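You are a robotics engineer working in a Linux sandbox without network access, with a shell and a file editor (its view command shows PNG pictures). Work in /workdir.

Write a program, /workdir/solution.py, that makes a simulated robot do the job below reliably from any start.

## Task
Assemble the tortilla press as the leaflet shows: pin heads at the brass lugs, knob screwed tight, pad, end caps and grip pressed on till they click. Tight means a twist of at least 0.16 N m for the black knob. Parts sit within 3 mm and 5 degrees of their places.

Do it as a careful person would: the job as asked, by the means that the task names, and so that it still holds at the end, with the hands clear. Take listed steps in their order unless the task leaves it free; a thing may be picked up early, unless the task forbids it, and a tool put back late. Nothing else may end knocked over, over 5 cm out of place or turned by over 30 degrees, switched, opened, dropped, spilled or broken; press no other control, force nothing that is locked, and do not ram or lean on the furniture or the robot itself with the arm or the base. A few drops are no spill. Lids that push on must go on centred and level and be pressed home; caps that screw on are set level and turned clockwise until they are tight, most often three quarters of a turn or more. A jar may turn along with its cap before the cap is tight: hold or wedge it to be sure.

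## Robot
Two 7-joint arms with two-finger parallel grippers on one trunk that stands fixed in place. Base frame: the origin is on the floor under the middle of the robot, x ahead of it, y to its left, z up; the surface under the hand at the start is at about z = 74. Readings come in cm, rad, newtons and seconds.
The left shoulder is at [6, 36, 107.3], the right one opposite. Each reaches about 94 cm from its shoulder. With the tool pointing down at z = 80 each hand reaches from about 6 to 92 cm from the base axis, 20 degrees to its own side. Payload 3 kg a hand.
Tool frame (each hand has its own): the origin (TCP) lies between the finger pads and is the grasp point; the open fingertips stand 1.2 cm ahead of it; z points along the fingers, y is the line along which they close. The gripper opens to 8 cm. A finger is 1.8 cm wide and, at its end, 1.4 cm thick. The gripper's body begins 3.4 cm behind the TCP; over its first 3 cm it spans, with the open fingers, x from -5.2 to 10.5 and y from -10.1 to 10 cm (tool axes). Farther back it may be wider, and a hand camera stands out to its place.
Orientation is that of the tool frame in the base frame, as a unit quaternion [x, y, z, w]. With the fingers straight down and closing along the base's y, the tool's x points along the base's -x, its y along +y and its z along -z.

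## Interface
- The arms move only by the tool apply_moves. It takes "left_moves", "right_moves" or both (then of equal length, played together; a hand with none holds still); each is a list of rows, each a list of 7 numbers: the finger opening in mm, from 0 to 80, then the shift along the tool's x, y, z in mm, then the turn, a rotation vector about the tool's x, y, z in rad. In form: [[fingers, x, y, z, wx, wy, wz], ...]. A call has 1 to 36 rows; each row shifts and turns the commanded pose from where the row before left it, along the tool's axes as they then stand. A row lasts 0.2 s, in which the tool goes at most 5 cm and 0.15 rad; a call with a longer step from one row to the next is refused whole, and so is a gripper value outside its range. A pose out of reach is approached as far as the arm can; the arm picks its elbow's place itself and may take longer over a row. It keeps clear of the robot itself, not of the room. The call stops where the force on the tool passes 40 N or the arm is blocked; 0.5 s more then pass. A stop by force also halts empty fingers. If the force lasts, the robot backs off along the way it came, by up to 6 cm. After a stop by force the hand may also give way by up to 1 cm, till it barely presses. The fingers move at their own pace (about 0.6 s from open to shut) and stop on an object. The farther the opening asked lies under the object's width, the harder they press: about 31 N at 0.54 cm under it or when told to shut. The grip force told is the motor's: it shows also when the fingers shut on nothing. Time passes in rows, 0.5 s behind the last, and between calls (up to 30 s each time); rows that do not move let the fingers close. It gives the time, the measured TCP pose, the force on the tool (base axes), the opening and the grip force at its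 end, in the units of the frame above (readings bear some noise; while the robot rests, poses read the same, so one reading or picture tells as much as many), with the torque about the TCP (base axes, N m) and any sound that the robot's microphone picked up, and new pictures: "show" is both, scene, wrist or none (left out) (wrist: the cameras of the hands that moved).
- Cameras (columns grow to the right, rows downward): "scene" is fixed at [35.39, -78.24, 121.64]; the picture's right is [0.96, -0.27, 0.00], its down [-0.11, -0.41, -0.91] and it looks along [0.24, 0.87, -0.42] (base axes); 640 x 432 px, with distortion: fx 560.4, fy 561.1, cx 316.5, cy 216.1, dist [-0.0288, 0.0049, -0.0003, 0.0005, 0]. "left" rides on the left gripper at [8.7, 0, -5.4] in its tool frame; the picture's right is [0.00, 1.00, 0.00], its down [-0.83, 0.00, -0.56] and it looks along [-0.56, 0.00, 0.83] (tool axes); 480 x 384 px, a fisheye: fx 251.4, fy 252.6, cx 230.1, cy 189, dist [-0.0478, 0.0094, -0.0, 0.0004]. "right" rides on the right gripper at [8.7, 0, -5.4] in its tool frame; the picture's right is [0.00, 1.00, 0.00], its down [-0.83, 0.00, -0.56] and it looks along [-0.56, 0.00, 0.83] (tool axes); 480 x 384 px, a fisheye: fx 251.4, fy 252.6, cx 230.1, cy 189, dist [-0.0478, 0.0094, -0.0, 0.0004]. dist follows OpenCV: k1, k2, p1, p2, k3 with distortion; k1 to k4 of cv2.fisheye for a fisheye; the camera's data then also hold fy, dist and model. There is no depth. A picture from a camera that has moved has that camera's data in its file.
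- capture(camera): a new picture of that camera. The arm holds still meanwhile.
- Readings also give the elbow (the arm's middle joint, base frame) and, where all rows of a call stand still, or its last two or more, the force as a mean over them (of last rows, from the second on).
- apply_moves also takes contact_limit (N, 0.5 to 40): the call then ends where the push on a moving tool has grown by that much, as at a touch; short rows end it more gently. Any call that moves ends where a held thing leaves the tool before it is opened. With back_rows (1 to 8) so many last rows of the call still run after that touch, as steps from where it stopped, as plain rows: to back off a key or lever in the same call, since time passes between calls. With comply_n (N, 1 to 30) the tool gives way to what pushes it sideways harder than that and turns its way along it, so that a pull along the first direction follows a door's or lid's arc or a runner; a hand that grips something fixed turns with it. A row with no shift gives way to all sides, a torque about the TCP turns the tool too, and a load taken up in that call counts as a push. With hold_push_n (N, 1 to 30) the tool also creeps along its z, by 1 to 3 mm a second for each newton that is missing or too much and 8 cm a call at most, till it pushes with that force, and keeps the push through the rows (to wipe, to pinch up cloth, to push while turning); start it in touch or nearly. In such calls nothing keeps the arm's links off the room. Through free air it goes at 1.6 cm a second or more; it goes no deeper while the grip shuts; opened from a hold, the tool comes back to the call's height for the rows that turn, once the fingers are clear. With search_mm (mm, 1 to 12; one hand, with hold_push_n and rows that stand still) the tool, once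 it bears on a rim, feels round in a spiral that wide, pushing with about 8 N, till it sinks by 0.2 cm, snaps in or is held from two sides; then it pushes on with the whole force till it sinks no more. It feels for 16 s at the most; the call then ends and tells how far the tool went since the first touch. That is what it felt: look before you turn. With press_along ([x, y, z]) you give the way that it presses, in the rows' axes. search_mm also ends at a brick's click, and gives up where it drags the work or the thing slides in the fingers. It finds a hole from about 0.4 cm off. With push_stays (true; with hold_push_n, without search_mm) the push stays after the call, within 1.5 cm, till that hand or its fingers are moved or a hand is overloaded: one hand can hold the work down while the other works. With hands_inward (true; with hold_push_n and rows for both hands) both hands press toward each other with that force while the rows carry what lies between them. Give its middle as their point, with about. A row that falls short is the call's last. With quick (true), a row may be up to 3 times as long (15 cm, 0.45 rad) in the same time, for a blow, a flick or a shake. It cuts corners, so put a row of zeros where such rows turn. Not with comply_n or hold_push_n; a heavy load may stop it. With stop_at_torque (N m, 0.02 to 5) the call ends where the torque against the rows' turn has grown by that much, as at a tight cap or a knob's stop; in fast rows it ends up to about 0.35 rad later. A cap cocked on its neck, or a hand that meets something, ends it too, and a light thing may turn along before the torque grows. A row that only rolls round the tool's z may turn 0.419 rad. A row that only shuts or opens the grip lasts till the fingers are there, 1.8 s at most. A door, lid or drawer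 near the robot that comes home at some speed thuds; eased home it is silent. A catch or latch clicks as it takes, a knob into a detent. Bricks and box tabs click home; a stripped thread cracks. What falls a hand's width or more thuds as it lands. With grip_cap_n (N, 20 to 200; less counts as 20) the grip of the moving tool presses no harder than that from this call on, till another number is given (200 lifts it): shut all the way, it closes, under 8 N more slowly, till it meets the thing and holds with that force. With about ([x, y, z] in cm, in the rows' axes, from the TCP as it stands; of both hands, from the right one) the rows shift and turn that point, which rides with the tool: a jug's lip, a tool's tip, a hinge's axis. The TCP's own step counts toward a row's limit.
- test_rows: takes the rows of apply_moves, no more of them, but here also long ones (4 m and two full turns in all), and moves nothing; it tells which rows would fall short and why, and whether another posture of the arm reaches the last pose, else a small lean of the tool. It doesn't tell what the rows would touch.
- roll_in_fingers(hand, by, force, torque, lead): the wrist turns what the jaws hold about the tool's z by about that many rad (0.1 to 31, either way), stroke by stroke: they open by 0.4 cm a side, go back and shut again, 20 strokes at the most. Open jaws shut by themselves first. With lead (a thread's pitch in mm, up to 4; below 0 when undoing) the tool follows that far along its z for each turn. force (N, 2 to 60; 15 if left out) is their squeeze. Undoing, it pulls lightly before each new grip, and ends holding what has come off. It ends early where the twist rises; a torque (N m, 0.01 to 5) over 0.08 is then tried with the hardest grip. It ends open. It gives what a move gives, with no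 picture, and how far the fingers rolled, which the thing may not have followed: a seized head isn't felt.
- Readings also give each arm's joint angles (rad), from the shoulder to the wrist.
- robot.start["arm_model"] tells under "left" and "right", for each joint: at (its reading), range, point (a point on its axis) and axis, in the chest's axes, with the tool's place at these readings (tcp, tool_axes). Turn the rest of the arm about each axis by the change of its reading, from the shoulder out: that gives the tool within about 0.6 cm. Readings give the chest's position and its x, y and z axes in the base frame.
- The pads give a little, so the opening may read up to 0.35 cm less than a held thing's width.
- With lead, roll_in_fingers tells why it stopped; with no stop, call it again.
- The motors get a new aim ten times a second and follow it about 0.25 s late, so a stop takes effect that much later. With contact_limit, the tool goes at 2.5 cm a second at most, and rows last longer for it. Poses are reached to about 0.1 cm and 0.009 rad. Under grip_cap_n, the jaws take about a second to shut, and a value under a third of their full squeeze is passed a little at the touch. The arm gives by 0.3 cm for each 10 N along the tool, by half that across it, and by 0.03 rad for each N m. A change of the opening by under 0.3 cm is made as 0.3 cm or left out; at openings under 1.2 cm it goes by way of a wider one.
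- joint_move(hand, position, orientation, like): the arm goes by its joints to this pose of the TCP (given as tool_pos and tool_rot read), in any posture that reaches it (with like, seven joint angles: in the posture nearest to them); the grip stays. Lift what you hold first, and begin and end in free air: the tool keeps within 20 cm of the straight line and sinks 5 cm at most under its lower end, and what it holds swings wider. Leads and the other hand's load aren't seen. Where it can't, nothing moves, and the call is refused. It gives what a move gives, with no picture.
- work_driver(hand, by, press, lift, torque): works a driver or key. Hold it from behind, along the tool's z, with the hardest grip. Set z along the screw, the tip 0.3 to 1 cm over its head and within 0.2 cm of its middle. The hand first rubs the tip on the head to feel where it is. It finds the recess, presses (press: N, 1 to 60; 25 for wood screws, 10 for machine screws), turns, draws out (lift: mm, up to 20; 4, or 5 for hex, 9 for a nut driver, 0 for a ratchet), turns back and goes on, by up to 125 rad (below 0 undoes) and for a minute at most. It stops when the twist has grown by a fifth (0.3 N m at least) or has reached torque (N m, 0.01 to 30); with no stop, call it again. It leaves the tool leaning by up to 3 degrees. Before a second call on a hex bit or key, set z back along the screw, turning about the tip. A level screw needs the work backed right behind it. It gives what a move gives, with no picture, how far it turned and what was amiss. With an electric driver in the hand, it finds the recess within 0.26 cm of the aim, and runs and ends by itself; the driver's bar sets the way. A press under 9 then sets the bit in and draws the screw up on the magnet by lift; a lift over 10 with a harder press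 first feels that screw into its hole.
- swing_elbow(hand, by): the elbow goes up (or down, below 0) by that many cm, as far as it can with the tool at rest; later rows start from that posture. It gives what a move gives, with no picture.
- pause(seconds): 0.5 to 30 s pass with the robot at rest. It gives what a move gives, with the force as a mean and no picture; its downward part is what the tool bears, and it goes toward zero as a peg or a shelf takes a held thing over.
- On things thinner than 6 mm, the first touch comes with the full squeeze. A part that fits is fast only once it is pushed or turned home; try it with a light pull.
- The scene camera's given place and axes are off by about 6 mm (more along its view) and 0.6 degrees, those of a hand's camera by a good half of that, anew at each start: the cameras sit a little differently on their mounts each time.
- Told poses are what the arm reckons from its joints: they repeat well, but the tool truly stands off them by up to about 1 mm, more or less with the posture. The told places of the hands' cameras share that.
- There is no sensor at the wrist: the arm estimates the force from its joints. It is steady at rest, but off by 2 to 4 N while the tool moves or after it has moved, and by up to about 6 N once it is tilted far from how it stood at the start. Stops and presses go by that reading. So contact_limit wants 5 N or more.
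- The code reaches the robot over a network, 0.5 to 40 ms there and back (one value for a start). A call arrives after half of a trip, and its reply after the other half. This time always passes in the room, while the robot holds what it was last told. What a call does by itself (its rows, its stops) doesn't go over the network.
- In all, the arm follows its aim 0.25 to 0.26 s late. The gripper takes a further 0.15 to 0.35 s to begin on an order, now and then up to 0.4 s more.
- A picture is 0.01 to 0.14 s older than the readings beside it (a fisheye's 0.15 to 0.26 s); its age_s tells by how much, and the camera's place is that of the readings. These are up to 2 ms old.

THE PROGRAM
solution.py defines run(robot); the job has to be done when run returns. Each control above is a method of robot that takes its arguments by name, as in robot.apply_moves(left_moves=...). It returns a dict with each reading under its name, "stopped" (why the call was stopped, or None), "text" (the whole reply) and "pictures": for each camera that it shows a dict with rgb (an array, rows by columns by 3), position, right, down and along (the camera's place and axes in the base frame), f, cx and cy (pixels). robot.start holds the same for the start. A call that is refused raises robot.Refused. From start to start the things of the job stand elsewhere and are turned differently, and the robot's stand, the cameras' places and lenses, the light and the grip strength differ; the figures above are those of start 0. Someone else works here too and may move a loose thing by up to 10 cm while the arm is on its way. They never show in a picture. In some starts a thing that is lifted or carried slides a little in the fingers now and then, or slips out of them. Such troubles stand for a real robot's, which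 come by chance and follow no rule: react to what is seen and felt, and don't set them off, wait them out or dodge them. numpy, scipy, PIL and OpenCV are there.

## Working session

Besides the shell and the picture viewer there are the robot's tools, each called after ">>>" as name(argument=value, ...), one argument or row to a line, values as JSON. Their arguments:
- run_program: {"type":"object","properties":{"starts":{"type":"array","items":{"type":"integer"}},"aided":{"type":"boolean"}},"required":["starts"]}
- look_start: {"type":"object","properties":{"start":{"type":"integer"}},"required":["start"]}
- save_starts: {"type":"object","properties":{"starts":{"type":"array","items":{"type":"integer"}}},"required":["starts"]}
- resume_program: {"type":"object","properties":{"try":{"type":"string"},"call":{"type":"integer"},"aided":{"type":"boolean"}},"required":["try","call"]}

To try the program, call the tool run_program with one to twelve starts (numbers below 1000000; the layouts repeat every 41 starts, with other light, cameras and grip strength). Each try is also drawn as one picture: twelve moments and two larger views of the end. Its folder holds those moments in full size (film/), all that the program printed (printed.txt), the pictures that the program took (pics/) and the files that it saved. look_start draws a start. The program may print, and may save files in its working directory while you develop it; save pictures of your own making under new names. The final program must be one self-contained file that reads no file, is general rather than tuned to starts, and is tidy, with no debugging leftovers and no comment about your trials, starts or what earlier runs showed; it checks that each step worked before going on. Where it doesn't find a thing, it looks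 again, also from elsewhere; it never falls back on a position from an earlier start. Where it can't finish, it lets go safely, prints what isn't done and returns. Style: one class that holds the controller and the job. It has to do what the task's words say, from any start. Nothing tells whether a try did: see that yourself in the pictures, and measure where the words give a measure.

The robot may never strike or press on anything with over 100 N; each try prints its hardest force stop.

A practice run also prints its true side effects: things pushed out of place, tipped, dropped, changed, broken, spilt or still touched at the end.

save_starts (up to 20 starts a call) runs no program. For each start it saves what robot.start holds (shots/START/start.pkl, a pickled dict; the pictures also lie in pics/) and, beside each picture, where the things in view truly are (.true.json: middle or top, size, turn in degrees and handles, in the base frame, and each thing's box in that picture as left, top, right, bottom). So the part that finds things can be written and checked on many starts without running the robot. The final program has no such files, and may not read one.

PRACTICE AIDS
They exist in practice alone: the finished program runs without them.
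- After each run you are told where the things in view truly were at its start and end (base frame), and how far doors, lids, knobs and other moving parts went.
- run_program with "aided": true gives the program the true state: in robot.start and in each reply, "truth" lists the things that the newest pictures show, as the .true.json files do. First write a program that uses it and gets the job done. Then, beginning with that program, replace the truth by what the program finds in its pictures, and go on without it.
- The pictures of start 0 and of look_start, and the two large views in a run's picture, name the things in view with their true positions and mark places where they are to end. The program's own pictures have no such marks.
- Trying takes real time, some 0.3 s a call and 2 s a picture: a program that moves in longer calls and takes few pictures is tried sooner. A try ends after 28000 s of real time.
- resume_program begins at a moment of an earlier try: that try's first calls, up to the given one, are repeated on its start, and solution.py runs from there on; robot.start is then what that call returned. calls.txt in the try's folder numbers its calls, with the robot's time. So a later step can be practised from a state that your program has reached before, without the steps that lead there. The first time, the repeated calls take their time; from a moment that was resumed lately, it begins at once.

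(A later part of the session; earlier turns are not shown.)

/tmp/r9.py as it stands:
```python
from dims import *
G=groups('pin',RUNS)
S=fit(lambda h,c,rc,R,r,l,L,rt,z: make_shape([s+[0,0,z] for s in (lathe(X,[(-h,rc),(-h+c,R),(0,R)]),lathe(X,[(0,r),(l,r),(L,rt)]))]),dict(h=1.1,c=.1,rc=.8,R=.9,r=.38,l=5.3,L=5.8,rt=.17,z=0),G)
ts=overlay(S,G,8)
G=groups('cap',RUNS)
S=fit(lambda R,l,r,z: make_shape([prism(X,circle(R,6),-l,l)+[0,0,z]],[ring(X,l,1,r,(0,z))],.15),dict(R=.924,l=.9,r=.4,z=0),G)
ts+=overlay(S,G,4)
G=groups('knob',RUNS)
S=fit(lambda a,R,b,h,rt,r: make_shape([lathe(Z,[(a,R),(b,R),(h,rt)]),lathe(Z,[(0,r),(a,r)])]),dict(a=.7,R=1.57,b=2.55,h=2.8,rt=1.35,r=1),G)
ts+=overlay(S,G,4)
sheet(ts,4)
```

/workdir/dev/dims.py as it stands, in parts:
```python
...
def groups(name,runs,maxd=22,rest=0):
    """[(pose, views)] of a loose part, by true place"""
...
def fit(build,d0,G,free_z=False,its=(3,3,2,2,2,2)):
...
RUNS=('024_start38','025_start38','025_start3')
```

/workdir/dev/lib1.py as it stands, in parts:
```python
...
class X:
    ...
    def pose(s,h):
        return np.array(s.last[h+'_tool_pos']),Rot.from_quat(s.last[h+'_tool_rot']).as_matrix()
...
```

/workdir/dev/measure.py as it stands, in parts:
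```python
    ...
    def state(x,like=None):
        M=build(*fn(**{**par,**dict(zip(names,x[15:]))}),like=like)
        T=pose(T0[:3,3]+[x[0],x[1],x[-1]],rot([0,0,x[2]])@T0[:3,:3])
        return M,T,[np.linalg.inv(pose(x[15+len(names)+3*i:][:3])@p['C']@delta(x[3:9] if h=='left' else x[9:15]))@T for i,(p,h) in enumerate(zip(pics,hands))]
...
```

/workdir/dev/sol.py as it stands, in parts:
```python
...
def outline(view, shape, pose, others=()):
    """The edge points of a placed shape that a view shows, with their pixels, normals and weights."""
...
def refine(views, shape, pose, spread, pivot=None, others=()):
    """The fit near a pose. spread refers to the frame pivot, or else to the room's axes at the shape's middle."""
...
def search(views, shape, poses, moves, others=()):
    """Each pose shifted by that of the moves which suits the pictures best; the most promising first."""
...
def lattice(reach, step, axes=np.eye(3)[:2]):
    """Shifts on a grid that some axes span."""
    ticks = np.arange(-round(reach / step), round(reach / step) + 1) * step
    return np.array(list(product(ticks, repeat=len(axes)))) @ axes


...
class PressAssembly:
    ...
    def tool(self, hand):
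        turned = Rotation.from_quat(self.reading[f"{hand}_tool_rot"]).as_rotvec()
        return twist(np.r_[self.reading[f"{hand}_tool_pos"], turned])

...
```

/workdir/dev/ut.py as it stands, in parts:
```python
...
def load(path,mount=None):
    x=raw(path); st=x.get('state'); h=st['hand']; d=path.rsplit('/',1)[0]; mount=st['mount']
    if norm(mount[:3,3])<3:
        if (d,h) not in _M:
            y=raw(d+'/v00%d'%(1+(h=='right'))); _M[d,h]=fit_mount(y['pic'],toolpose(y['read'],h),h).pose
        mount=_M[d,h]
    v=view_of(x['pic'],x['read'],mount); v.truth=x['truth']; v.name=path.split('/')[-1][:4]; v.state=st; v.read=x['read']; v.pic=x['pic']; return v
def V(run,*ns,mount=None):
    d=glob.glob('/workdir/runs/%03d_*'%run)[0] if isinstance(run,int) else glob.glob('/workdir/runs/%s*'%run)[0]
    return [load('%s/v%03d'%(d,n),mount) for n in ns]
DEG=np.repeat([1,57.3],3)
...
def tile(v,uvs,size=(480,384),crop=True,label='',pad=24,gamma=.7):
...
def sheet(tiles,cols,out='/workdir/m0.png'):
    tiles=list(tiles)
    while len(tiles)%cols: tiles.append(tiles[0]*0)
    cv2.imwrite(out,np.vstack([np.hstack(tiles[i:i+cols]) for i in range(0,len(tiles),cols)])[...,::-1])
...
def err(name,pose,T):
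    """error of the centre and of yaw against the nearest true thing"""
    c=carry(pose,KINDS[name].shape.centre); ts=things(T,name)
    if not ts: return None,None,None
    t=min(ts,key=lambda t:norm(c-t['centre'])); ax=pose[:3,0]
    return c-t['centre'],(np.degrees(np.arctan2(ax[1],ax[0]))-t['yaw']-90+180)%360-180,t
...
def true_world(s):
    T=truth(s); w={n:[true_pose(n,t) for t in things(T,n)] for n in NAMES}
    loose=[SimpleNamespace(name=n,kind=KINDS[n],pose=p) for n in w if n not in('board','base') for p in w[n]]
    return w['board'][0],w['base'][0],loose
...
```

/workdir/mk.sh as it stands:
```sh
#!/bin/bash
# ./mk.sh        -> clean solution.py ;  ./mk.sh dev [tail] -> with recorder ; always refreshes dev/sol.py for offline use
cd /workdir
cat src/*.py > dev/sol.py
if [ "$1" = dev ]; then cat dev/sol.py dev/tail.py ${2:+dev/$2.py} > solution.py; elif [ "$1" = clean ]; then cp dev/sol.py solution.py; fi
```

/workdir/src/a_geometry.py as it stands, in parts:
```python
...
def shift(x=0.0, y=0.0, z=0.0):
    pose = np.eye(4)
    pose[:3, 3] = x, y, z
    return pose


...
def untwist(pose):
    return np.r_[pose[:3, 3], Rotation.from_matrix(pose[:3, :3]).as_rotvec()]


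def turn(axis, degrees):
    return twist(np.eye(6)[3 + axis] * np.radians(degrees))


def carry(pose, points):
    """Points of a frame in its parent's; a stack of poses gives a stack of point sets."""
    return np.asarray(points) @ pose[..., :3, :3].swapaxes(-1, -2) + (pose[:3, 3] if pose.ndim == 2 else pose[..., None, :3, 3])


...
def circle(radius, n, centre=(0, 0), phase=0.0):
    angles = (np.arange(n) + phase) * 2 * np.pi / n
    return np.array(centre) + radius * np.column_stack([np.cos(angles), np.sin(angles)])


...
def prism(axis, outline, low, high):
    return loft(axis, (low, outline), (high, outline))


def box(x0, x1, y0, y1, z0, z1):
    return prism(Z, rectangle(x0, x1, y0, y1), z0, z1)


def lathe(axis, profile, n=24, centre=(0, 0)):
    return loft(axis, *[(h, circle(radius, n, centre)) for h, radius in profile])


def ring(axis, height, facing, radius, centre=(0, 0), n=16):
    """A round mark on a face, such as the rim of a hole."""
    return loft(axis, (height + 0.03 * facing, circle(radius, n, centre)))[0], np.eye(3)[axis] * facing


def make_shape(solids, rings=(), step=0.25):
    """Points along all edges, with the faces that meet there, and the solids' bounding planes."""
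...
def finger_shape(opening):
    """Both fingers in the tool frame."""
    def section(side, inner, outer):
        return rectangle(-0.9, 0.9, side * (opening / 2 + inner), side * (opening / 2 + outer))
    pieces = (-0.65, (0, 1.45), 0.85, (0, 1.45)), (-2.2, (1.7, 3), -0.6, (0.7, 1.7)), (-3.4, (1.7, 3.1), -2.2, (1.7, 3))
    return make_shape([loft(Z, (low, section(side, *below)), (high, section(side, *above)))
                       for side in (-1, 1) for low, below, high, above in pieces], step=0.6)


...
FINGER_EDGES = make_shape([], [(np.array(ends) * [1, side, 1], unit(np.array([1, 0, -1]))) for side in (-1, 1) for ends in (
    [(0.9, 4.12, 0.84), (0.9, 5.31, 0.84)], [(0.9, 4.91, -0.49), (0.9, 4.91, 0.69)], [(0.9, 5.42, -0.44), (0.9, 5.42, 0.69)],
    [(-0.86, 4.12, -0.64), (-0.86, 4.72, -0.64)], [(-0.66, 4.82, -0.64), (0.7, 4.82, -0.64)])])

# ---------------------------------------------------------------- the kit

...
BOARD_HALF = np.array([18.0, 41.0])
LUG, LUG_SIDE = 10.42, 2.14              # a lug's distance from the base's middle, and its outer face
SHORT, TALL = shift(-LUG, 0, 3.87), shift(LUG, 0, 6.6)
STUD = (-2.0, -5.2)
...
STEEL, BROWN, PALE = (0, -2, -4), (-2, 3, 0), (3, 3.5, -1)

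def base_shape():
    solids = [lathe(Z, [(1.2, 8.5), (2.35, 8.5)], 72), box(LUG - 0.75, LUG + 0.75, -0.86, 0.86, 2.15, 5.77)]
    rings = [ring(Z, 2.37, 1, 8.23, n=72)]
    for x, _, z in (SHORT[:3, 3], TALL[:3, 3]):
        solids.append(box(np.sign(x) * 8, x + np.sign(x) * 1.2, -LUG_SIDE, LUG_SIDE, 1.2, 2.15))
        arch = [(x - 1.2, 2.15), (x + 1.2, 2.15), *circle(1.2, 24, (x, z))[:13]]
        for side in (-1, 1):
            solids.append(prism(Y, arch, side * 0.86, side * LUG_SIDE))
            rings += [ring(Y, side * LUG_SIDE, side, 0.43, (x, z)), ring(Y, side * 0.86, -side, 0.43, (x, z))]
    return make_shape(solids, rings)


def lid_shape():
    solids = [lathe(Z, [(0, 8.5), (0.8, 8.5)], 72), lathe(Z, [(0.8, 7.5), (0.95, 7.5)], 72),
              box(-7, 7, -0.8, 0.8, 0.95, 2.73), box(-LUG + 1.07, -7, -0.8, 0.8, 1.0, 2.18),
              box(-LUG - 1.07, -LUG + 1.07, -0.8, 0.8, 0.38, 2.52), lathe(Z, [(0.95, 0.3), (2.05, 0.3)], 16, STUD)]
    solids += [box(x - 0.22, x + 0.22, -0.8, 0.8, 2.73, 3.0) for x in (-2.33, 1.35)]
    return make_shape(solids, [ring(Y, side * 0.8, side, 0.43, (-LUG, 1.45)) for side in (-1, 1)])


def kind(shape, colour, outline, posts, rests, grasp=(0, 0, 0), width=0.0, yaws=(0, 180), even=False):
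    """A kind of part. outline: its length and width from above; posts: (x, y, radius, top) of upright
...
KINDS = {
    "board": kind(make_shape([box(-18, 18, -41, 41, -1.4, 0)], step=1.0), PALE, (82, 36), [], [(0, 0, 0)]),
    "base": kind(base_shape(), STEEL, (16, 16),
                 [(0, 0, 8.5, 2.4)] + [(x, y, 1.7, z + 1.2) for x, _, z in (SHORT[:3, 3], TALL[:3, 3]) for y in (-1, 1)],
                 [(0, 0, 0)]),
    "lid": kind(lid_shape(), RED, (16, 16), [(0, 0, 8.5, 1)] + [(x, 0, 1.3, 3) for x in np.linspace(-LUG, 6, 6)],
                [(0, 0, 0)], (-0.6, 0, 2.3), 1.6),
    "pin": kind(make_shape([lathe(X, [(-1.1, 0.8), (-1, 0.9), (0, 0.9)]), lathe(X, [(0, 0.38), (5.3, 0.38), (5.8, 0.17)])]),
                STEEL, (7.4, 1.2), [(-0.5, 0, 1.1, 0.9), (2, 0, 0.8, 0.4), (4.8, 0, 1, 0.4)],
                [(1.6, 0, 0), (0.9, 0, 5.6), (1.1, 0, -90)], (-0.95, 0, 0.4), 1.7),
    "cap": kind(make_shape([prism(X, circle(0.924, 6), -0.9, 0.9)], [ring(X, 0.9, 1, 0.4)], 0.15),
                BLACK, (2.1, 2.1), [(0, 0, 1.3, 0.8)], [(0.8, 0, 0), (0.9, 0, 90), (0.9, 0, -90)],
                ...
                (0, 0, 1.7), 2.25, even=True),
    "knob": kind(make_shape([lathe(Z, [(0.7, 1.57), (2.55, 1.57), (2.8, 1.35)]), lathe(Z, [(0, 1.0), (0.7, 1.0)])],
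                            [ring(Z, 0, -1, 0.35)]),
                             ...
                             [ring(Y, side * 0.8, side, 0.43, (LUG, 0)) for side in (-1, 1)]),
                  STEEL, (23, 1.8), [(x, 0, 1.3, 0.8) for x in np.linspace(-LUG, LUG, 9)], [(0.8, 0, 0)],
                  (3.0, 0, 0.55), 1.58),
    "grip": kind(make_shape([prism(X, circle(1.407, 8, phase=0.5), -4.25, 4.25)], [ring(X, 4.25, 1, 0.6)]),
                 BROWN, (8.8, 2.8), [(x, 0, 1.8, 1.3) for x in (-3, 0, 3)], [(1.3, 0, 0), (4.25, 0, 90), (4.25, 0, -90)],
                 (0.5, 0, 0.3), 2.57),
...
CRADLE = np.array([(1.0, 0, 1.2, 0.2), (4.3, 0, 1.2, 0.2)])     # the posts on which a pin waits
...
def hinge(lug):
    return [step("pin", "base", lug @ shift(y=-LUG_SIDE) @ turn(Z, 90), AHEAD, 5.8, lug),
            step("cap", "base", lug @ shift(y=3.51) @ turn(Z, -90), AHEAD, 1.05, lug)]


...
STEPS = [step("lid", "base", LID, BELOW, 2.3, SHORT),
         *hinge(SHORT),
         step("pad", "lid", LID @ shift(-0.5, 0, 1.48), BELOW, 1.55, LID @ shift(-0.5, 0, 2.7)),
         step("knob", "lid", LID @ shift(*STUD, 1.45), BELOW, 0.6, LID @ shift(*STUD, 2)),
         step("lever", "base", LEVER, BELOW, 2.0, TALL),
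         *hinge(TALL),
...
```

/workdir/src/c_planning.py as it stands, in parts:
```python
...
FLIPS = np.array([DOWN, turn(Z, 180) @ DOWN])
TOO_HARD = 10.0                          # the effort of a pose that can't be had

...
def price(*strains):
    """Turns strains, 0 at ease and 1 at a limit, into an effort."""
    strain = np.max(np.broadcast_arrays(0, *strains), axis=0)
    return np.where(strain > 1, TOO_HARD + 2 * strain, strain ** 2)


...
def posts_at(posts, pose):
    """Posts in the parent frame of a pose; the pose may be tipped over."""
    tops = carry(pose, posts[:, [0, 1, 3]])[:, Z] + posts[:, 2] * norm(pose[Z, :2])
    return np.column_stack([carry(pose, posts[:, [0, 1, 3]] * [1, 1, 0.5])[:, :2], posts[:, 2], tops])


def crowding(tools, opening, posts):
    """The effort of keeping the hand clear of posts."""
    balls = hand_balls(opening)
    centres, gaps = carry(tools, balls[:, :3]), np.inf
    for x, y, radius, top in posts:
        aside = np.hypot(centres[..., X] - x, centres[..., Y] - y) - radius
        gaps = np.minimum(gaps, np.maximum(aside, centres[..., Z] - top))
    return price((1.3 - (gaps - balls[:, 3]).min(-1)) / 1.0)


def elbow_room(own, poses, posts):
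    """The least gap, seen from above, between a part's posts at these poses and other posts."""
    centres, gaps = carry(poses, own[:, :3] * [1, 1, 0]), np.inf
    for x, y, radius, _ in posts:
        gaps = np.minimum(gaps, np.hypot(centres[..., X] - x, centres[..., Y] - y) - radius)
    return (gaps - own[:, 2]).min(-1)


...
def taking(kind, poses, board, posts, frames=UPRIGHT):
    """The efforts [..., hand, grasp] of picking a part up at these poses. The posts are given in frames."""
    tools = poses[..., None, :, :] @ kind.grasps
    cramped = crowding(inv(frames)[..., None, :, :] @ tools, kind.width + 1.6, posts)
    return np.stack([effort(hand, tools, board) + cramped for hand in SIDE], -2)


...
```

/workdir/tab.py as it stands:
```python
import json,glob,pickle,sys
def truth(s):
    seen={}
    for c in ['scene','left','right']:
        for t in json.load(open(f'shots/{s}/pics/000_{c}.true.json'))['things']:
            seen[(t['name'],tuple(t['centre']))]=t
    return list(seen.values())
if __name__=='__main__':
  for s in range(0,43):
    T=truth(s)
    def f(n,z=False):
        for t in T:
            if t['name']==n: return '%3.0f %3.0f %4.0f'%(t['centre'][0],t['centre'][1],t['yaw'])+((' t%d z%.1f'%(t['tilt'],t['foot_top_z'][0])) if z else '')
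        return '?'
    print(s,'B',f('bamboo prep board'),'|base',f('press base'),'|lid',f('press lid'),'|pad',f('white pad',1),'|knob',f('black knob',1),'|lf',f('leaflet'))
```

View /workdir/m0.png

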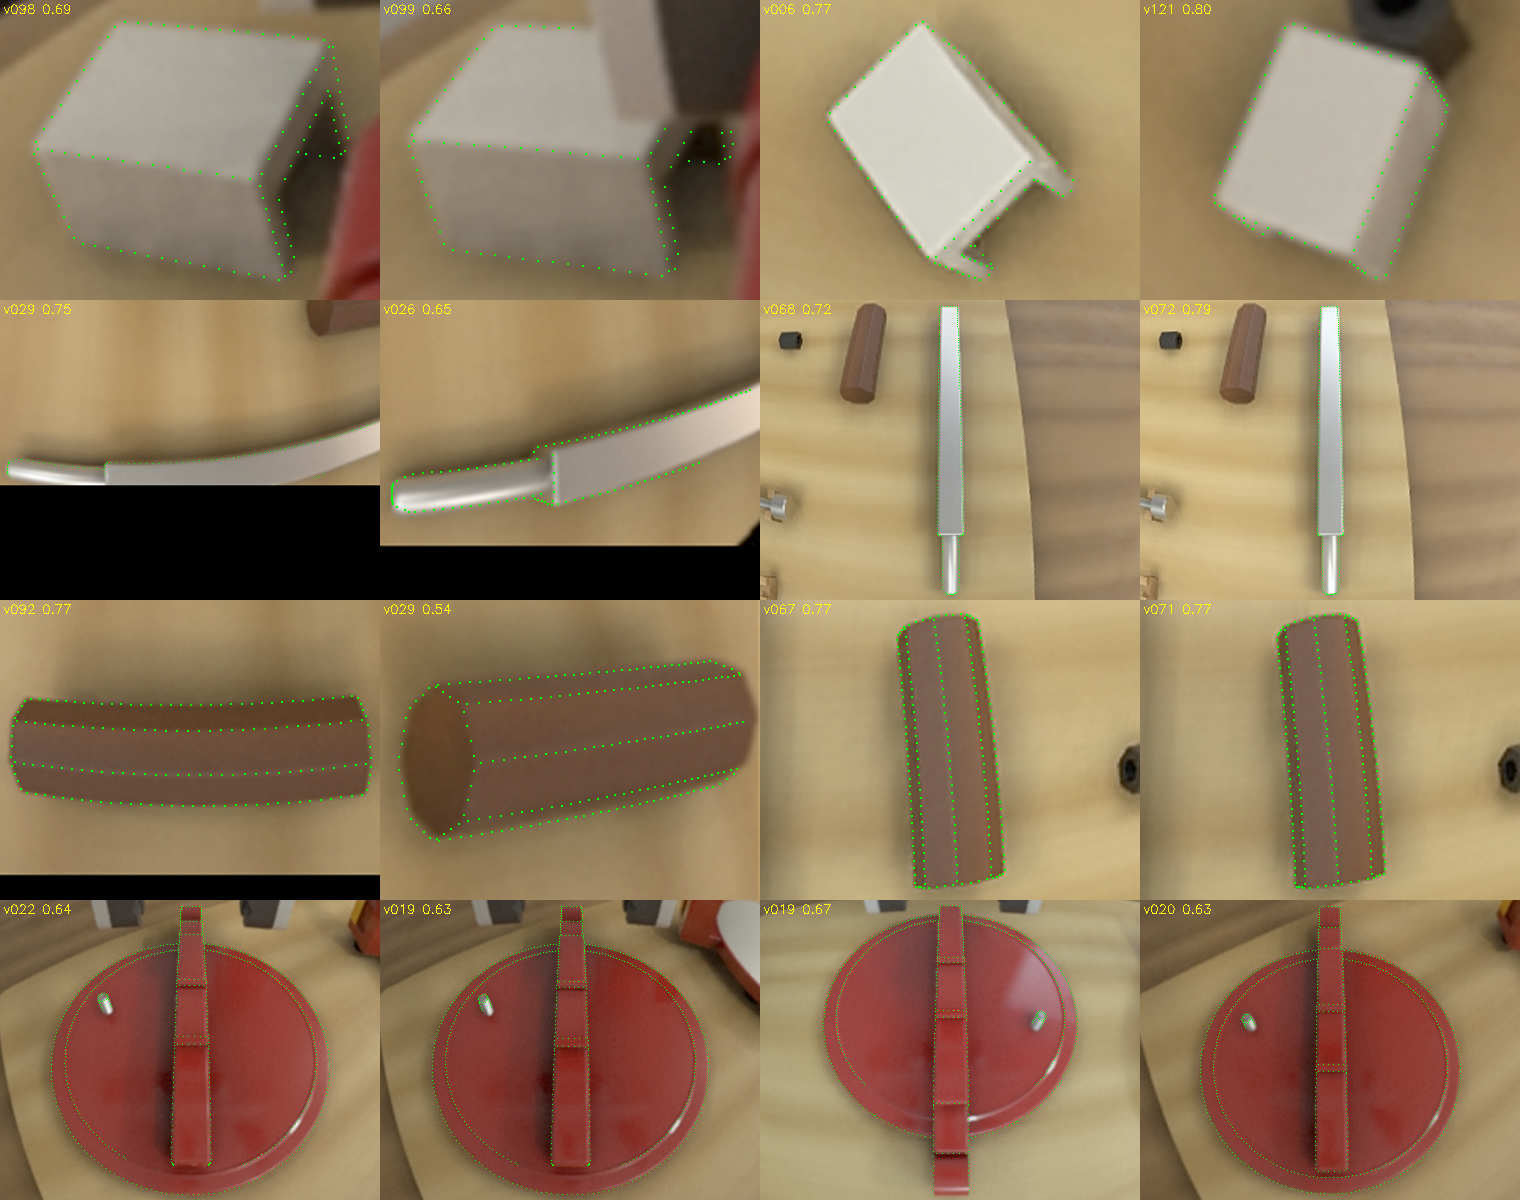

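```bash
cd /workdir; python3 - <<'E'
p='src/a_geometry.py'; s=open(p).read()
old=s[s.index("    [(0.9, 4.12, 0.84)"):s.index("# ---------------------------------------------------------------- the kit")]
new='''    [(0.9, 4.12, 0.89), (0.9, 5.31, 0.89)], [(0.9, 4.91, -0.45), (0.9, 4.91, 0.75)], [(0.9, 5.42, -0.4), (0.9, 5.42, 0.75)],
    [(-0.86, 4.12, -0.59), (-0.86, 4.72, -0.59)], [(-0.66, 4.82, -0.59), (0.7, 4.82, -0.59)])])


'''
s=s.replace(old,new).replace("(-0.65, (0, 1.45), 0.85, (0, 1.45))","(-0.6, (0, 1.45), 0.9, (0, 1.45))")
open(p,'w').write(s)
E
./mk.sh lib; ./py /tmp/r9.py; ./py /tmp/r10.py | tail -5; cat > /tmp/r11.py <<'E'
from ut import *
for run in ('025_start3','024_start38'):
  seen=set()
  for f in sorted(glob.glob('runs/%s/v*.pkl'%run)):
    x=pickle.load(open(f,'rb'))
    if len(x['state']['fitted'])>=2:
        for t in x['truth']:
            if t['centre'][2]>77.5 and t['name']!='press base':
                k=(t['name'],t['centre'][2],t['tilt'])
                if k not in seen: seen.add(k); print(run,f[-8:-4],k)
E
./py /tmp/r11.py
```

```text
h=1.13(+0.03,0.03) c=0.15(+0.05,0.03) rc=0.78(-0.02,0.03) R=0.89(-0.01,0.01) r=0.35(-0.03,0.01) l=5.34(+0.04,0.11) L=5.76(-0.04,0.06) rt=0.18(+0.01,0.05) z=-0.02(-0.02,0.02) | groups 7 views 41
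R=0.88(-0.04,0.00) l=0.87(-0.03,0.00) r=0.41(+0.01,0.03) z=0.03(+0.03,0.01) | groups 7 views 55
a=0.90(+0.20,0.09) R=1.54(-0.03,0.02) b=2.60(+0.05,0.08) h=2.83(+0.03,0.06) rt=1.40(+0.05,0.04) r=1.00(+0.00,0.20) | groups 1 views 3
l=1.50(+0.00,0.01) w=1.15(+0.00,0.20) i=0.86(+0.01,0.04) h=1.73(-0.07,0.03) a=1.20(-0.05,0.05) z=-0.01(-0.01,0.03) | groups 3 views 31
a=7.40(+0.00,0.12) b=11.45(+0.05,0.12) w=0.78(-0.02,0.01) h=0.69(-0.11,0.05) c=11.45(+0.05,0.12) r=0.53(-0.02,0.02) hole=0.44(+0.01,0.19) z=-0.11(-0.11,0.05) | groups 3 views 11
R=1.39(-0.02,0.01) l=4.23(-0.02,0.01) r=0.60(+0.00,0.20) z=-0.05(-0.05,0.01) | groups 2 views 22
R=8.44(-0.06,0.01) h=0.75(-0.05,0.02) R2=7.41(-0.09,0.01) h2=1.02(+0.07,0.03) rl=6.96(-0.04,0.03) w=0.81(+0.01,0.01) top=2.77(+0.04,0.06) nt=2.17(-0.01,0.17) tl=1.11(+0.04,0.03) t0=0.38(-0.00,0.20) t1=2.25(-0.27,0.07) sx=-2.00(-0.00,0.04) sy=-5.20(+0.00,0.03) sh=2.15(+0.10,0.07) r1=-2.33(+0.00,0.03) r2=1.34(-0.01,0.03) rt=3.01(+0.01,0.04) hz=1.45(+0.00,0.20) | groups 2 views 9
R=8.49(-0.01,0.00) z0=1.23(+0.03,0.03) z1=2.16(-0.19,0.01) Rp=8.23(-0.00,0.01) zp=2.41(+0.04,0.01) L=10.39(-0.03,0.01) hw=1.17(-0.03,0.01) yi=0.86(-0.00,0.01) yo=2.12(-0.02,0.01) zs=3.95(+0.08,0.03) zt=6.68(+0.08,0.02) br=2.13(-0.02,0.04) bw=0.73(-0.02,0.03) bt=5.78(+0.01,0.04) hr=0.45(+0.02,0.04) | groups 6 views 41
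025_start3 v032 ('press lid', 79.3, 0)
025_start3 v032 ('steel pin', 79.1, 90)
025_start3 v032 ('leaflet', 87.3, 0)
025_start3 v037 ('black end cap', 87.3, 90)
025_start3 v038 ('black end cap', 79.2, 90)
025_start3 v039 ('black end cap', 79.2, 89)
025_start3 v040 ('black end cap', 79.1, 90)
025_start3 v046 ('white pad', 87.8, 0)
025_start3 v047 ('white pad', 82.8, 0)
025_start3 v048 ('white pad', 80.2, 0)
025_start3 v053 ('black knob', 87.3, 1)
025_start3 v054 ('black knob', 82.2, 2)
025_start3 v055 ('black knob', 80.6, 0)
025_start3 v057 ('black knob', 80.0, 0)
025_start3 v059 ('short stadium wall', 77.7, 0)
024_start38 v088 ('press lid', 79.3, 0)
024_start38 v088 ('steel pin', 79.1, 90)
024_start38 v088 ('leaflet', 87.3, 0)
024_start38 v093 ('black end cap', 87.4, 89)
024_start38 v094 ('black end cap', 79.8, 90)
024_start38 v095 ('steel pin', 79.2, 88)
024_start38 v095 ('black end cap', 91.0, 89)
024_start38 v096 ('black end cap', 90.9, 89)
024_start38 v097 ('black end cap', 87.3, 89)
024_start38 v098 ('black end cap', 79.3, 89)
024_start38 v099 ('black end cap', 79.4, 88)
024_start38 v103 ('black end cap', 79.6, 90)
```

```bash
cd /workdir; cat > /tmp/r12.py <<'E'
from dims import *
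G=groups('base',RUNS,30)
for run,ns in (('025_start3',(27,28,32,33)),('025_start38',(30,31,34,35)),('024_start38',(32,33,36,37))):
    vs=V(run,*ns); P=vs[1].state['press']
    for v in vs:
        st=v.state; v.screens+=[(KINDS[n].shape,P@p) for n,p in st['fitted']]
        if st['held']: v.screens.append((KINDS['pin'].shape,v.tool@st['held'][2]))
    G.append([P,vs[:2]])
def base(R,z0,z1,Rp,zp,L,hw,yi,yo,zs,zt,hs,ht,br,bw,bt,hr,top):
    solids = [lathe(Z, [(z0, R), (z1, R)], 72), box(L - bw, L + bw, -yi, yi, br, bt)]
    rings = [ring(Z, zp, 1, Rp, n=72)]
    for x, z, h in ((-L,zs,hs), (L,zt,ht)):
        solids.append(box(np.sign(x) * 8, x + np.sign(x) * hw, -yo, yo, z0, br))
        arch = [(x - hw, br), (x + hw, br), *(circle(1, 24)[:13]*[hw,top]+(x,z))]
        for side in (-1, 1):
            solids.append(prism(Y, arch, side * yi, side * yo))
            rings += [ring(Y, side * yo, side, hr, (x, h)), ring(Y, side * yi, -side, hr, (x, h))]
    return make_shape(solids, rings)
S=fit(base,dict(R=8.5,z0=1.2,z1=2.2,Rp=8.23,zp=2.4,L=10.4,hw=1.2,yi=.86,yo=2.14,zs=3.8,zt=6.6,hs=3.8,ht=6.6,br=2.15,bw=.75,bt=5.77,hr=.43,top=1.2),G)
ts=[]
for P,vs in G[-3:]+G[:4]:
    for v in vs[-2:]:
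      for lug in (SHORT,TALL):
        e=outline(v,S,P); m=(norm(e.points-lug[:3,3],axis=1)<2.8)
        if m.sum()>40 and norm(v.camera[:3,3]-carry(P,lug[:3,3]))<18: ts.append(tile(v,e.pixels[m],size=(380,380)))
sheet(ts[:12],4)
E
./py /tmp/r12.py
```

```text
R=8.48(-0.02,0.01) z0=1.24(+0.04,0.02) z1=2.11(-0.09,0.01) Rp=8.23(-0.00,0.01) zp=2.41(+0.01,0.01) L=10.39(-0.01,0.01) hw=1.17(-0.03,0.01) yi=0.86(-0.00,0.01) yo=2.12(-0.02,0.01) zs=3.93(+0.13,0.06) zt=6.67(+0.07,0.06) hs=3.89(+0.09,0.08) ht=6.67(+0.07,0.06) br=2.13(-0.02,0.04) bw=0.75(+0.00,0.03) bt=5.78(+0.01,0.04) hr=0.43(+0.00,0.03) top=1.17(-0.03,0.07) | groups 9 views 47
```

View /workdir/m0.png

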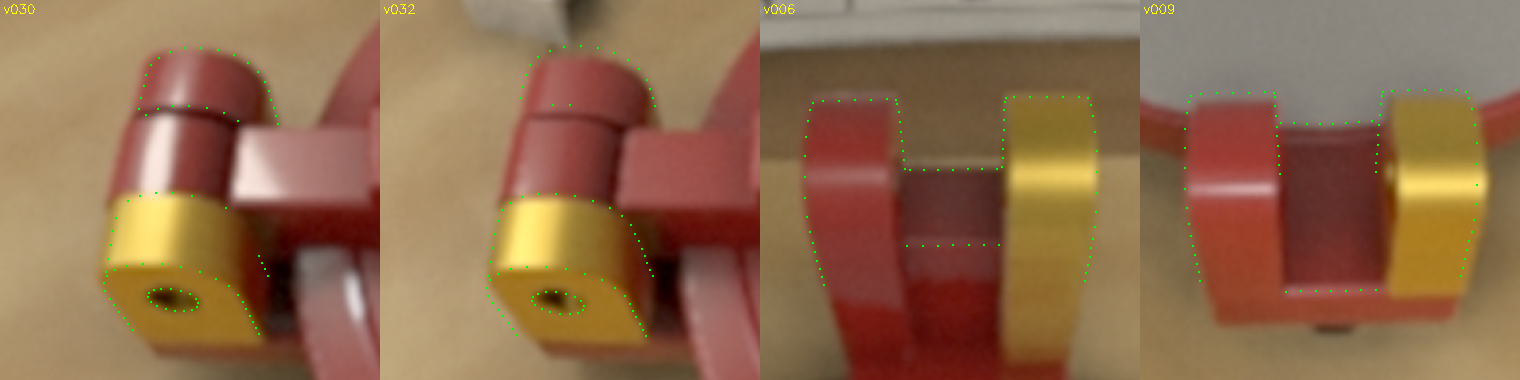

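```bash
cd /workdir; python3 - <<'E'
p='src/a_geometry.py'; s=open(p).read()
for a,b in [("LUG, LUG_SIDE = 10.42, 2.14 ","LUG, LUG_SIDE = 10.4, 2.12  "),("shift(-LUG, 0, 3.87)","shift(-LUG, 0, 3.85)"),
 ("solids = [lathe(Z, [(1.2, 8.5), (2.35, 8.5)], 72), box(LUG - 0.75, LUG + 0.75, -0.86, 0.86, 2.15, 5.77)]\n    rings = [ring(Z, 2.37, 1, 8.23, n=72)]",
  "solids = [lathe(Z, [(1.2, 8.5), (2.15, 8.5)], 72), box(LUG - 0.75, LUG + 0.75, -0.86, 0.86, 2.15, 5.77)]\n    rings = [ring(Z, 2.38, 1, 8.23, n=72)]"),
 ("solids = [lathe(Z, [(0, 8.5), (0.8, 8.5)], 72), lathe(Z, [(0.8, 7.5), (0.95, 7.5)], 72),\n              box(-7, 7, -0.8, 0.8, 0.95, 2.73), box(-LUG + 1.07, -7, -0.8, 0.8, 1.0, 2.18),\n              box(-LUG - 1.07, -LUG + 1.07, -0.8, 0.8, 0.38, 2.52), lathe(Z, [(0.95, 0.3), (2.05, 0.3)], 16, STUD)]",
  "solids = [lathe(Z, [(0, 8.46), (0.76, 8.46)], 72), lathe(Z, [(0.76, 7.42), (1, 7.42)], 72),\n              box(-7, 7, -0.8, 0.8, 1, 2.75), box(1 - LUG, -7, -0.8, 0.8, 1, 2.18),\n              prism(Y, circle(1.1, 24, (-LUG, 1.45)), -0.8, 0.8), lathe(Z, [(1, 0.3), (2.15, 0.3)], 16, STUD)]"),
 ("-0.8, 0.8, 2.73, 3.0)","-0.8, 0.8, 2.75, 3.0)"),
 ("lathe(X, [(-1.1, 0.8), (-1, 0.9), (0, 0.9)]), lathe(X, [(0, 0.38), (5.3, 0.38), (5.8, 0.17)])","lathe(X, [(-1.12, 0.78), (-0.98, 0.89), (0, 0.89)]), lathe(X, [(0, 0.35), (5.33, 0.35), (5.77, 0.18)])"),
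 ("prism(X, circle(0.924, 6), -0.9, 0.9)], [ring(X, 0.9, 1, 0.4)]","prism(X, circle(0.89, 6), -0.88, 0.88)], [ring(X, 0.88, 1, 0.4)]"),
 ("[(0.7, 1.57), (2.55, 1.57), (2.8, 1.35)]","[(0.8, 1.55), (2.58, 1.55), (2.8, 1.4)]"),("lathe(Z, [(0, 1.0), (0.7, 1.0)])","lathe(Z, [(0, 1.0), (0.8, 1.0)])")]:
    assert a in s,a
    s=s.replace(a,b)
open(p,'w').write(s)
E
./mk.sh lib; cat > /tmp/r8.py <<'E'
from ut import *
ts=[]
for run in ('024_start38','025_start38','025_start3'):
    last=None
    for f in sorted(glob.glob('runs/%s/v*.pkl'%run)):
        st=pickle.load(open(f,'rb'))['state']
        if not st['held']: last=None; continue
        v=load(f); name,h,hold=st['held']; K=KINDS[name]; tool=v.tool
        g=min(K.grasps,key=lambda g:norm(untwist(hold@g)))
        e,_,t=err(name,tool@inv(g),v.truth)
        if e is None: continue
        start=shift(-(tool[:3,:3].T@e)[0])@inv(g)
        guesses=[tool@turn(Y,p)@start for p in range(-12,13,2)]
        slid=search([v],K.shape,guesses,lattice(1.2,.05,tool[:3,[Z]].T))
        out=[]
        for sp in ((0.03,0.05,0.3,1,3,0.5),):
            fs=[refine([v],K.shape,p,sp,tool) for p in [tool@start]+slid[:3]]
            b=max(fs,key=lambda f:f.evidence); e,dy,t=err(name,b.pose,v.truth); u=untwist(inv(tool)@b.pose@g)*DEG
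            tilt=np.degrees(np.arccos(abs(b.pose[2,0]) if name in('pin','cap') else b.pose[2,2])) 
            out.append('%.2f %s err(tool) %s tilt %s est %.1f'%(b.share,u[[0,1,2,4]],tool[:3,:3].T@e,t['tilt'],90-np.degrees(np.arcsin(b.pose[2,0])) if name in('pin','cap') else tilt))
        print(run[:3],run[9:],v.name,name,*out)
        if name in('pin','cap','knob'): ts.append(tile(v,outline(v,K.shape,b.pose).pixels,size=(250,300),pad=12))
sheet(ts[0:4]+ts[7:10]+ts[31:45:2]+ts[-12:-2:2]+ts[-5:],6)
E
./py /tmp/r8.py | awk 'NR%2==0 || NR>62'
```

```text
024 38 v021 lid 0.61 [-0.27  0.01  1.01 -0.16] err(tool) [-0.03 -0.    0.01] tilt 0 est 0.2
024 38 v033 pin 0.48 [ 0.27 -0.    0.18 -8.84] err(tool) [-0.02  0.04 -0.3 ] tilt 94 est 85.2
024 38 v035 pin 0.46 [ 0.33 -0.   -0.11  2.38] err(tool) [ 0.02 -0.08 -0.03] tilt 93 est 92.4
024 38 v037 pin 0.50 [ 0.24  0.01 -0.04  1.91] err(tool) [ 0.02  0.06 -0.02] tilt 93 est 92.1
024 38 v039 pin 0.53 [ 0.29  0.01 -0.13  5.29] err(tool) [ 0.05  0.05 -0.06] tilt 95 est 95.3
024 38 v041 pin 0.41 [ 0.25  0.   -0.08  4.4 ] err(tool) [ 0.04 -0.03 -0.05] tilt 95 est 94.3
024 38 v062 pin 0.50 [ 0.24  0.    0.2  -8.33] err(tool) [-0.02  0.05 -0.41] tilt 93 est 84.6
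024 38 v064 pin 0.48 [ 0.26 -0.   -0.03  6.29] err(tool) [0.06 0.06 0.08] tilt 96 est 99.2
024 38 v066 pin 0.47 [ 0.22 -0.   -0.07  4.53] err(tool) [ 0.04 -0.09 -0.05] tilt 95 est 94.6
024 38 v068 pin 0.55 [ 0.21  0.01 -0.13  5.12] err(tool) [ 0.05  0.06 -0.09] tilt 96 est 95.7
024 38 v070 pin 0.49 [ 0.21  0.01 -0.15  5.19] err(tool) [ 0.05  0.05 -0.  ] tilt 94 est 94.2
024 38 v077 pin 0.54 [ 0.22  0.01 -0.13  4.03] err(tool) [ 0.04  0.03 -0.11] tilt 94 est 94.1
024 38 v079 pin 0.52 [ 0.19  0.01 -0.14  4.44] err(tool) [ 0.04  0.09 -0.02] tilt 93 est 93.0
024 38 v081 pin 0.54 [ 0.19  0.   -0.12  4.97] err(tool) [ 0.05  0.08 -0.07] tilt 96 est 95.1
024 38 v083 pin 0.49 [-0.15  0.   -0.07  3.65] err(tool) [ 0.03  0.02 -0.06] tilt 95 est 93.7
024 38 v085 pin 0.48 [-0.15  0.01 -0.09  4.26] err(tool) [ 0.04  0.03 -0.08] tilt 91 est 90.8
024 38 v087 pin 0.46 [-0.09 -0.   -0.13  6.99] err(tool) [0.08 0.03 0.  ] tilt 91 est 92.6
024 38 v094 cap 0.68 [0.17 0.01 0.03 0.41] err(tool) [ 0.   -0.05 -0.03] tilt 90 est 88.7
024 38 v096 cap 0.65 [0.18 0.   0.02 0.92] err(tool) [ 0.01 -0.05 -0.06] tilt 89 est 89.0
024 38 v098 cap 0.71 [ 0.12  0.    0.07 -1.29] err(tool) [-0.01  0.01  0.  ] tilt 89 est 91.9
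024 38 v100 cap 0.68 [ 0.22  0.01 -0.01  0.29] err(tool) [-0.    0.07 -0.03] tilt 89 est 89.7
024 38 v102 cap 0.70 [0.18 0.01 0.02 0.7 ] err(tool) [ 0.01  0.04 -0.06] tilt 89 est 89.4
025 38 v023 lid 0.65 [-0.31  0.01 -0.03 -0.88] err(tool) [-0.01  0.06 -0.05] tilt 0 est 1.1
025 38 v030 pin 0.54 [-0.15  0.   -0.    1.92] err(tool) [ 0.02  0.07 -0.03] tilt 93 est 91.9
025 38 v032 pin 0.55 [-0.13  0.   -0.03  2.67] err(tool) [ 0.02  0.04 -0.09] tilt 94 est 92.7
025 38 v034 pin 0.53 [-0.16  0.   -0.01  2.59] err(tool) [ 0.02  0.05 -0.08] tilt 94 est 92.7
025 38 v036 pin 0.55 [-0.07  0.   -0.07  2.94] err(tool) [ 0.03  0.04 -0.07] tilt 94 est 92.8
025 38 v038 pin 0.54 [-0.11  0.   -0.05  2.81] err(tool) [ 0.02  0.06 -0.07] tilt 94 est 92.8
025 38 v040 pin 0.45 [-0.16 -0.   -0.06  3.57] err(tool) [ 0.03 -0.    0.  ] tilt 90 est 90.2
025 38 v047 pin 0.53 [ 0.01  0.01 -0.03 -0.23] err(tool) [ 0.    0.   -0.07] tilt 90 est 89.7
025 3 v021 lid 0.67 [-0.05 -0.01 -0.05  0.02] err(tool) [-0.02  0.02 -0.03] tilt 0 est 0.3
025 3 v027 pin 0.55 [ 0.03  0.01 -0.01 -0.94] err(tool) [-0.   -0.02 -0.07] tilt 89 est 89.0
025 3 v028 pin 0.49 [ 0.07  0.01 -0.04 -0.29] err(tool) [-0.   -0.05 -0.08] tilt 91 est 91.3
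025 3 v029 pin 0.53 [ 0.14  0.   -0.07 -1.81] err(tool) [-0.01 -0.06 -0.05] tilt 89 est 89.7
025 3 v030 pin 0.51 [ 0.05  0.   -0.02 -1.2 ] err(tool) [-0.01 -0.02  0.07] tilt 90 est 91.1
025 3 v031 pin 0.45 [ 0.03  0.   -0.13 12.08] err(tool) [ 0.16 -0.03  0.64] tilt 89 est 104.4
025 3 v037 cap 0.75 [-0.05  0.   -0.02  1.43] err(tool) [ 0.02  0.01 -0.05] tilt 90 est 88.5
025 3 v038 cap 0.66 [-0.01  0.   -0.04  0.33] err(tool) [ 0.   -0.04  0.01] tilt 90 est 90.3
025 3 v039 cap 0.37 [  0.02  -0.01   0.07 -11.55] err(tool) [-0.11 -0.05  0.12] tilt 89 est 102.5
025 3 v046 pad 0.79 [ 0.1  -0.   -0.09  0.83] err(tool) [ 0.    0.02 -0.04] tilt 0 est 0.7
025 3 v047 pad 0.78 [ 0.17 -0.01 -0.13  0.91] err(tool) [ 0.    0.04 -0.11] tilt 0 est 0.7
025 3 v053 knob 0.38 [ 0.1   0.    0.02 -1.06] err(tool) [-0.01 -0.    0.05] tilt 1 est 0.9
025 3 v054 knob 0.40 [ 0.12  0.01  0.13 -5.78] err(tool) [-0.06  0.05  0.13] tilt 2 est 4.3
```

View /workdir/m0.png

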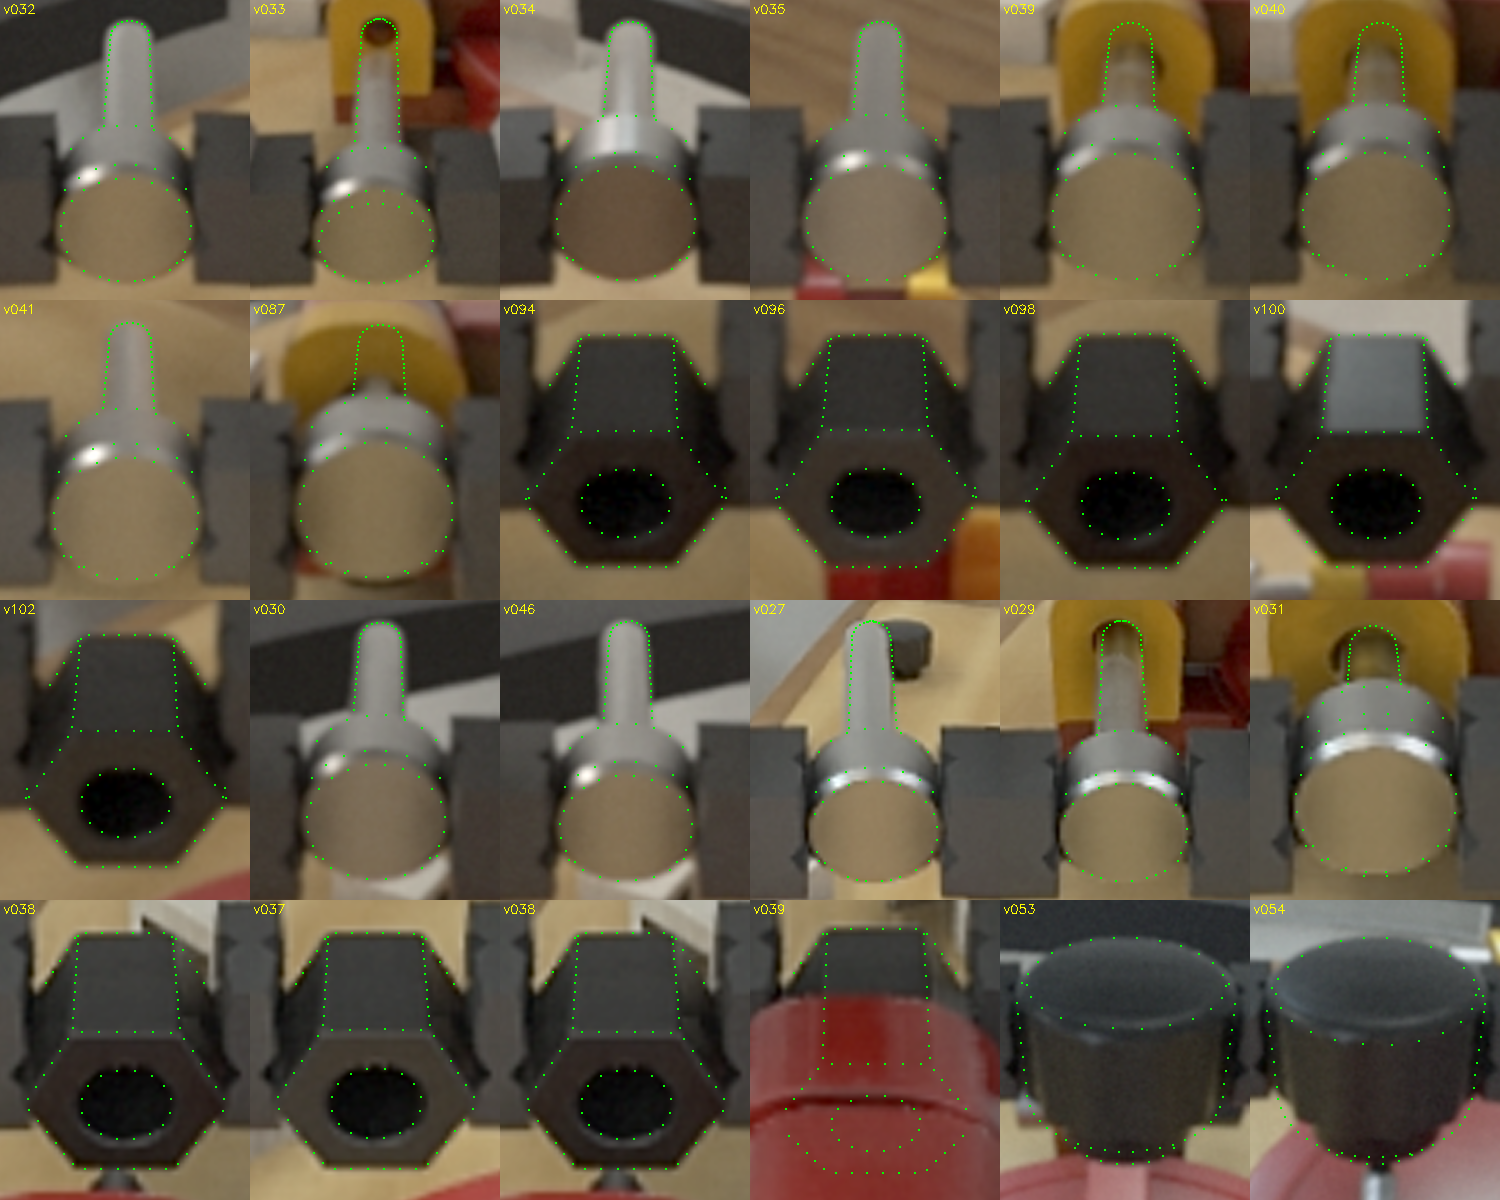

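```bash
cd /workdir
python3 - <<'E'
p='src/a_geometry.py'; s=open(p).read()
old=s[s.index("def base_shape"):s.index("def lid_shape")]
new='''def lugs_shape():
    solids, rings = [box(LUG - 0.75, LUG + 0.75, -0.86, 0.86, 2.15, 5.77)], []
    for x, _, z in (SHORT[:3, 3], TALL[:3, 3]):
        solids.append(box(np.sign(x) * 8, x + np.sign(x) * 1.18, -LUG_SIDE, LUG_SIDE, 1.2, 2.15))
        arch = [(x - 1.18, 2.15), (x + 1.18, 2.15), *circle(1.18, 24, (x, z + 0.03))[:13]]
        for side in (-1, 1):
            solids.append(prism(Y, arch, side * 0.86, side * LUG_SIDE))
            rings += [ring(Y, side * LUG_SIDE, side, 0.43, (x, z)), ring(Y, side * 0.86, -side, 0.43, (x, z))]
    return make_shape(solids, rings)


LUGS, DISC = lugs_shape(), make_shape([lathe(Z, [(1.2, 8.49), (2.15, 8.49)], 72)], [ring(Z, 2.38, 1, 8.23, n=72)])


'''
s=s.replace(old,new)
s=s.replace('"base": kind(base_shape(), STEEL','"base": kind(make_shape(LUGS.solids + DISC.solids, LUGS.rings + DISC.rings), STEEL')
s=s.replace('[(x, 0, 1.8, 1.3) for x in (-3, 0, 3)]','[(x, 0, 1.5, 1.3) for x in (-3.2, -1.1, 1.1, 3.2)]')
s=s.replace('[(x, 0, 1.3, 0.8) for x in np.linspace(-LUG, LUG, 9)]','[(x, 0, 1.1, 0.8) for x in np.linspace(-10.6, 10.6, 13)]')
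s=s.replace('lug @ shift(y=3.51) @ turn(Z, -90)','lug @ shift(0, 3.51, -0.07) @ turn(Z, -90)')
open(p,'w').write(s)
p='src/c_planning.py'; s=open(p).read()
old=s[s.index("        aside = np.hypot(centres[..., X] - x, centres[..., Y] - y) - radius\n        gaps = np.minimum(gaps, np.maximum"):s.index("def elbow_room")]
new='''        aside, above = np.hypot(centres[..., X] - x, centres[..., Y] - y) - radius, centres[..., Z] - top
        gaps = np.minimum(gaps, np.hypot(aside.clip(0), above.clip(0)) + np.maximum(aside, above).clip(None, 0))
    return price((1.2 - (gaps - balls[:, 3]).min(-1)) / 1.1)


'''
s=s.replace(old,new).replace("kind.width + 1.6, posts","kind.width + GAPE, posts")
s=s.replace("TOO_HARD = 10.0 ","GAPE = 1.5                               # how much wider than a part the fingers come down on it\nTOO_HARD = 10.0 ")
open(p,'w').write(s)
E
./mk.sh lib; cat dev/t4.py; cat > /tmp/r13.py <<'E'
from ut import *
for s in range(41):
    board,base,loose=true_world(s); out=[]
    order=[st.name for st in STEPS]; rest=list(loose)
    for n in order:
        p=next(q for q in rest if q.name==n); rest=[q for q in rest if q is not p]
        cr=[posts_at(CRADLE,q.pose) for q in loose if q.name=='pin']
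        posts=np.vstack([posts_at(q.kind.posts,q.pose) for q in rest]+cr)
        e=taking(p.kind,p.pose,board,posts); 
        if e.min()>2: out.append('%s %.1f'%(n,e.min()))
    if out: print(s,out)
E
./py /tmp/r13.py
```

```text
from ut import *
for s in range(int(sys.argv[1]),int(sys.argv[2])):
    board,press,loose=true_world(s); t0=time.time()
    posts=np.vstack([posts_at(p.kind.posts,p.pose) for p in loose])
    line='%2d B(%.0f,%.0f) (%.0f,%.0f,%4.0f) e%5.1f'%(s,*board[:2,3],*press[:2,3],heading(press),job_effort(press,board,loose))
    for k in range(4):
        p=plan_drag(press,board,loose,posts)
        if p is None: break
        press=p[2][-1]; line+=' -> %s%s n%d (%.0f,%.0f,%4.0f) e%4.1f'%(p[0][0],'T' if p[1][0,3]>0 else 'S',len(p[2]),*press[:2,3],heading(press),job_effort(press,board,loose))
    w=list(loose); d=''
    own=np.vstack([KINDS["base"].posts] + [posts_at(st.kind.posts, st.seat) for st in STEPS if st.way[Z]])
    for st in STEPS:
        part=next(p for p in w if p.name==st.name); w=[o for o in w if o is not part]
        take=taking(st.kind,part.pose,board,own,press); seat=seating(st,press,board); pr=pairing(st.kind,take,seat)
        h,g=np.unravel_index(pr.argmin(),pr.shape)
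        d+=' '+('LR'[h]+('' if st.kind.even else str(g)) if pr.min()<10 else ('rel' if take.min()+seat.min()<10 else 'BAD'+st.name))
    print(line,'|',d,'%.0fs'%(time.time()-t0),flush=True)
```

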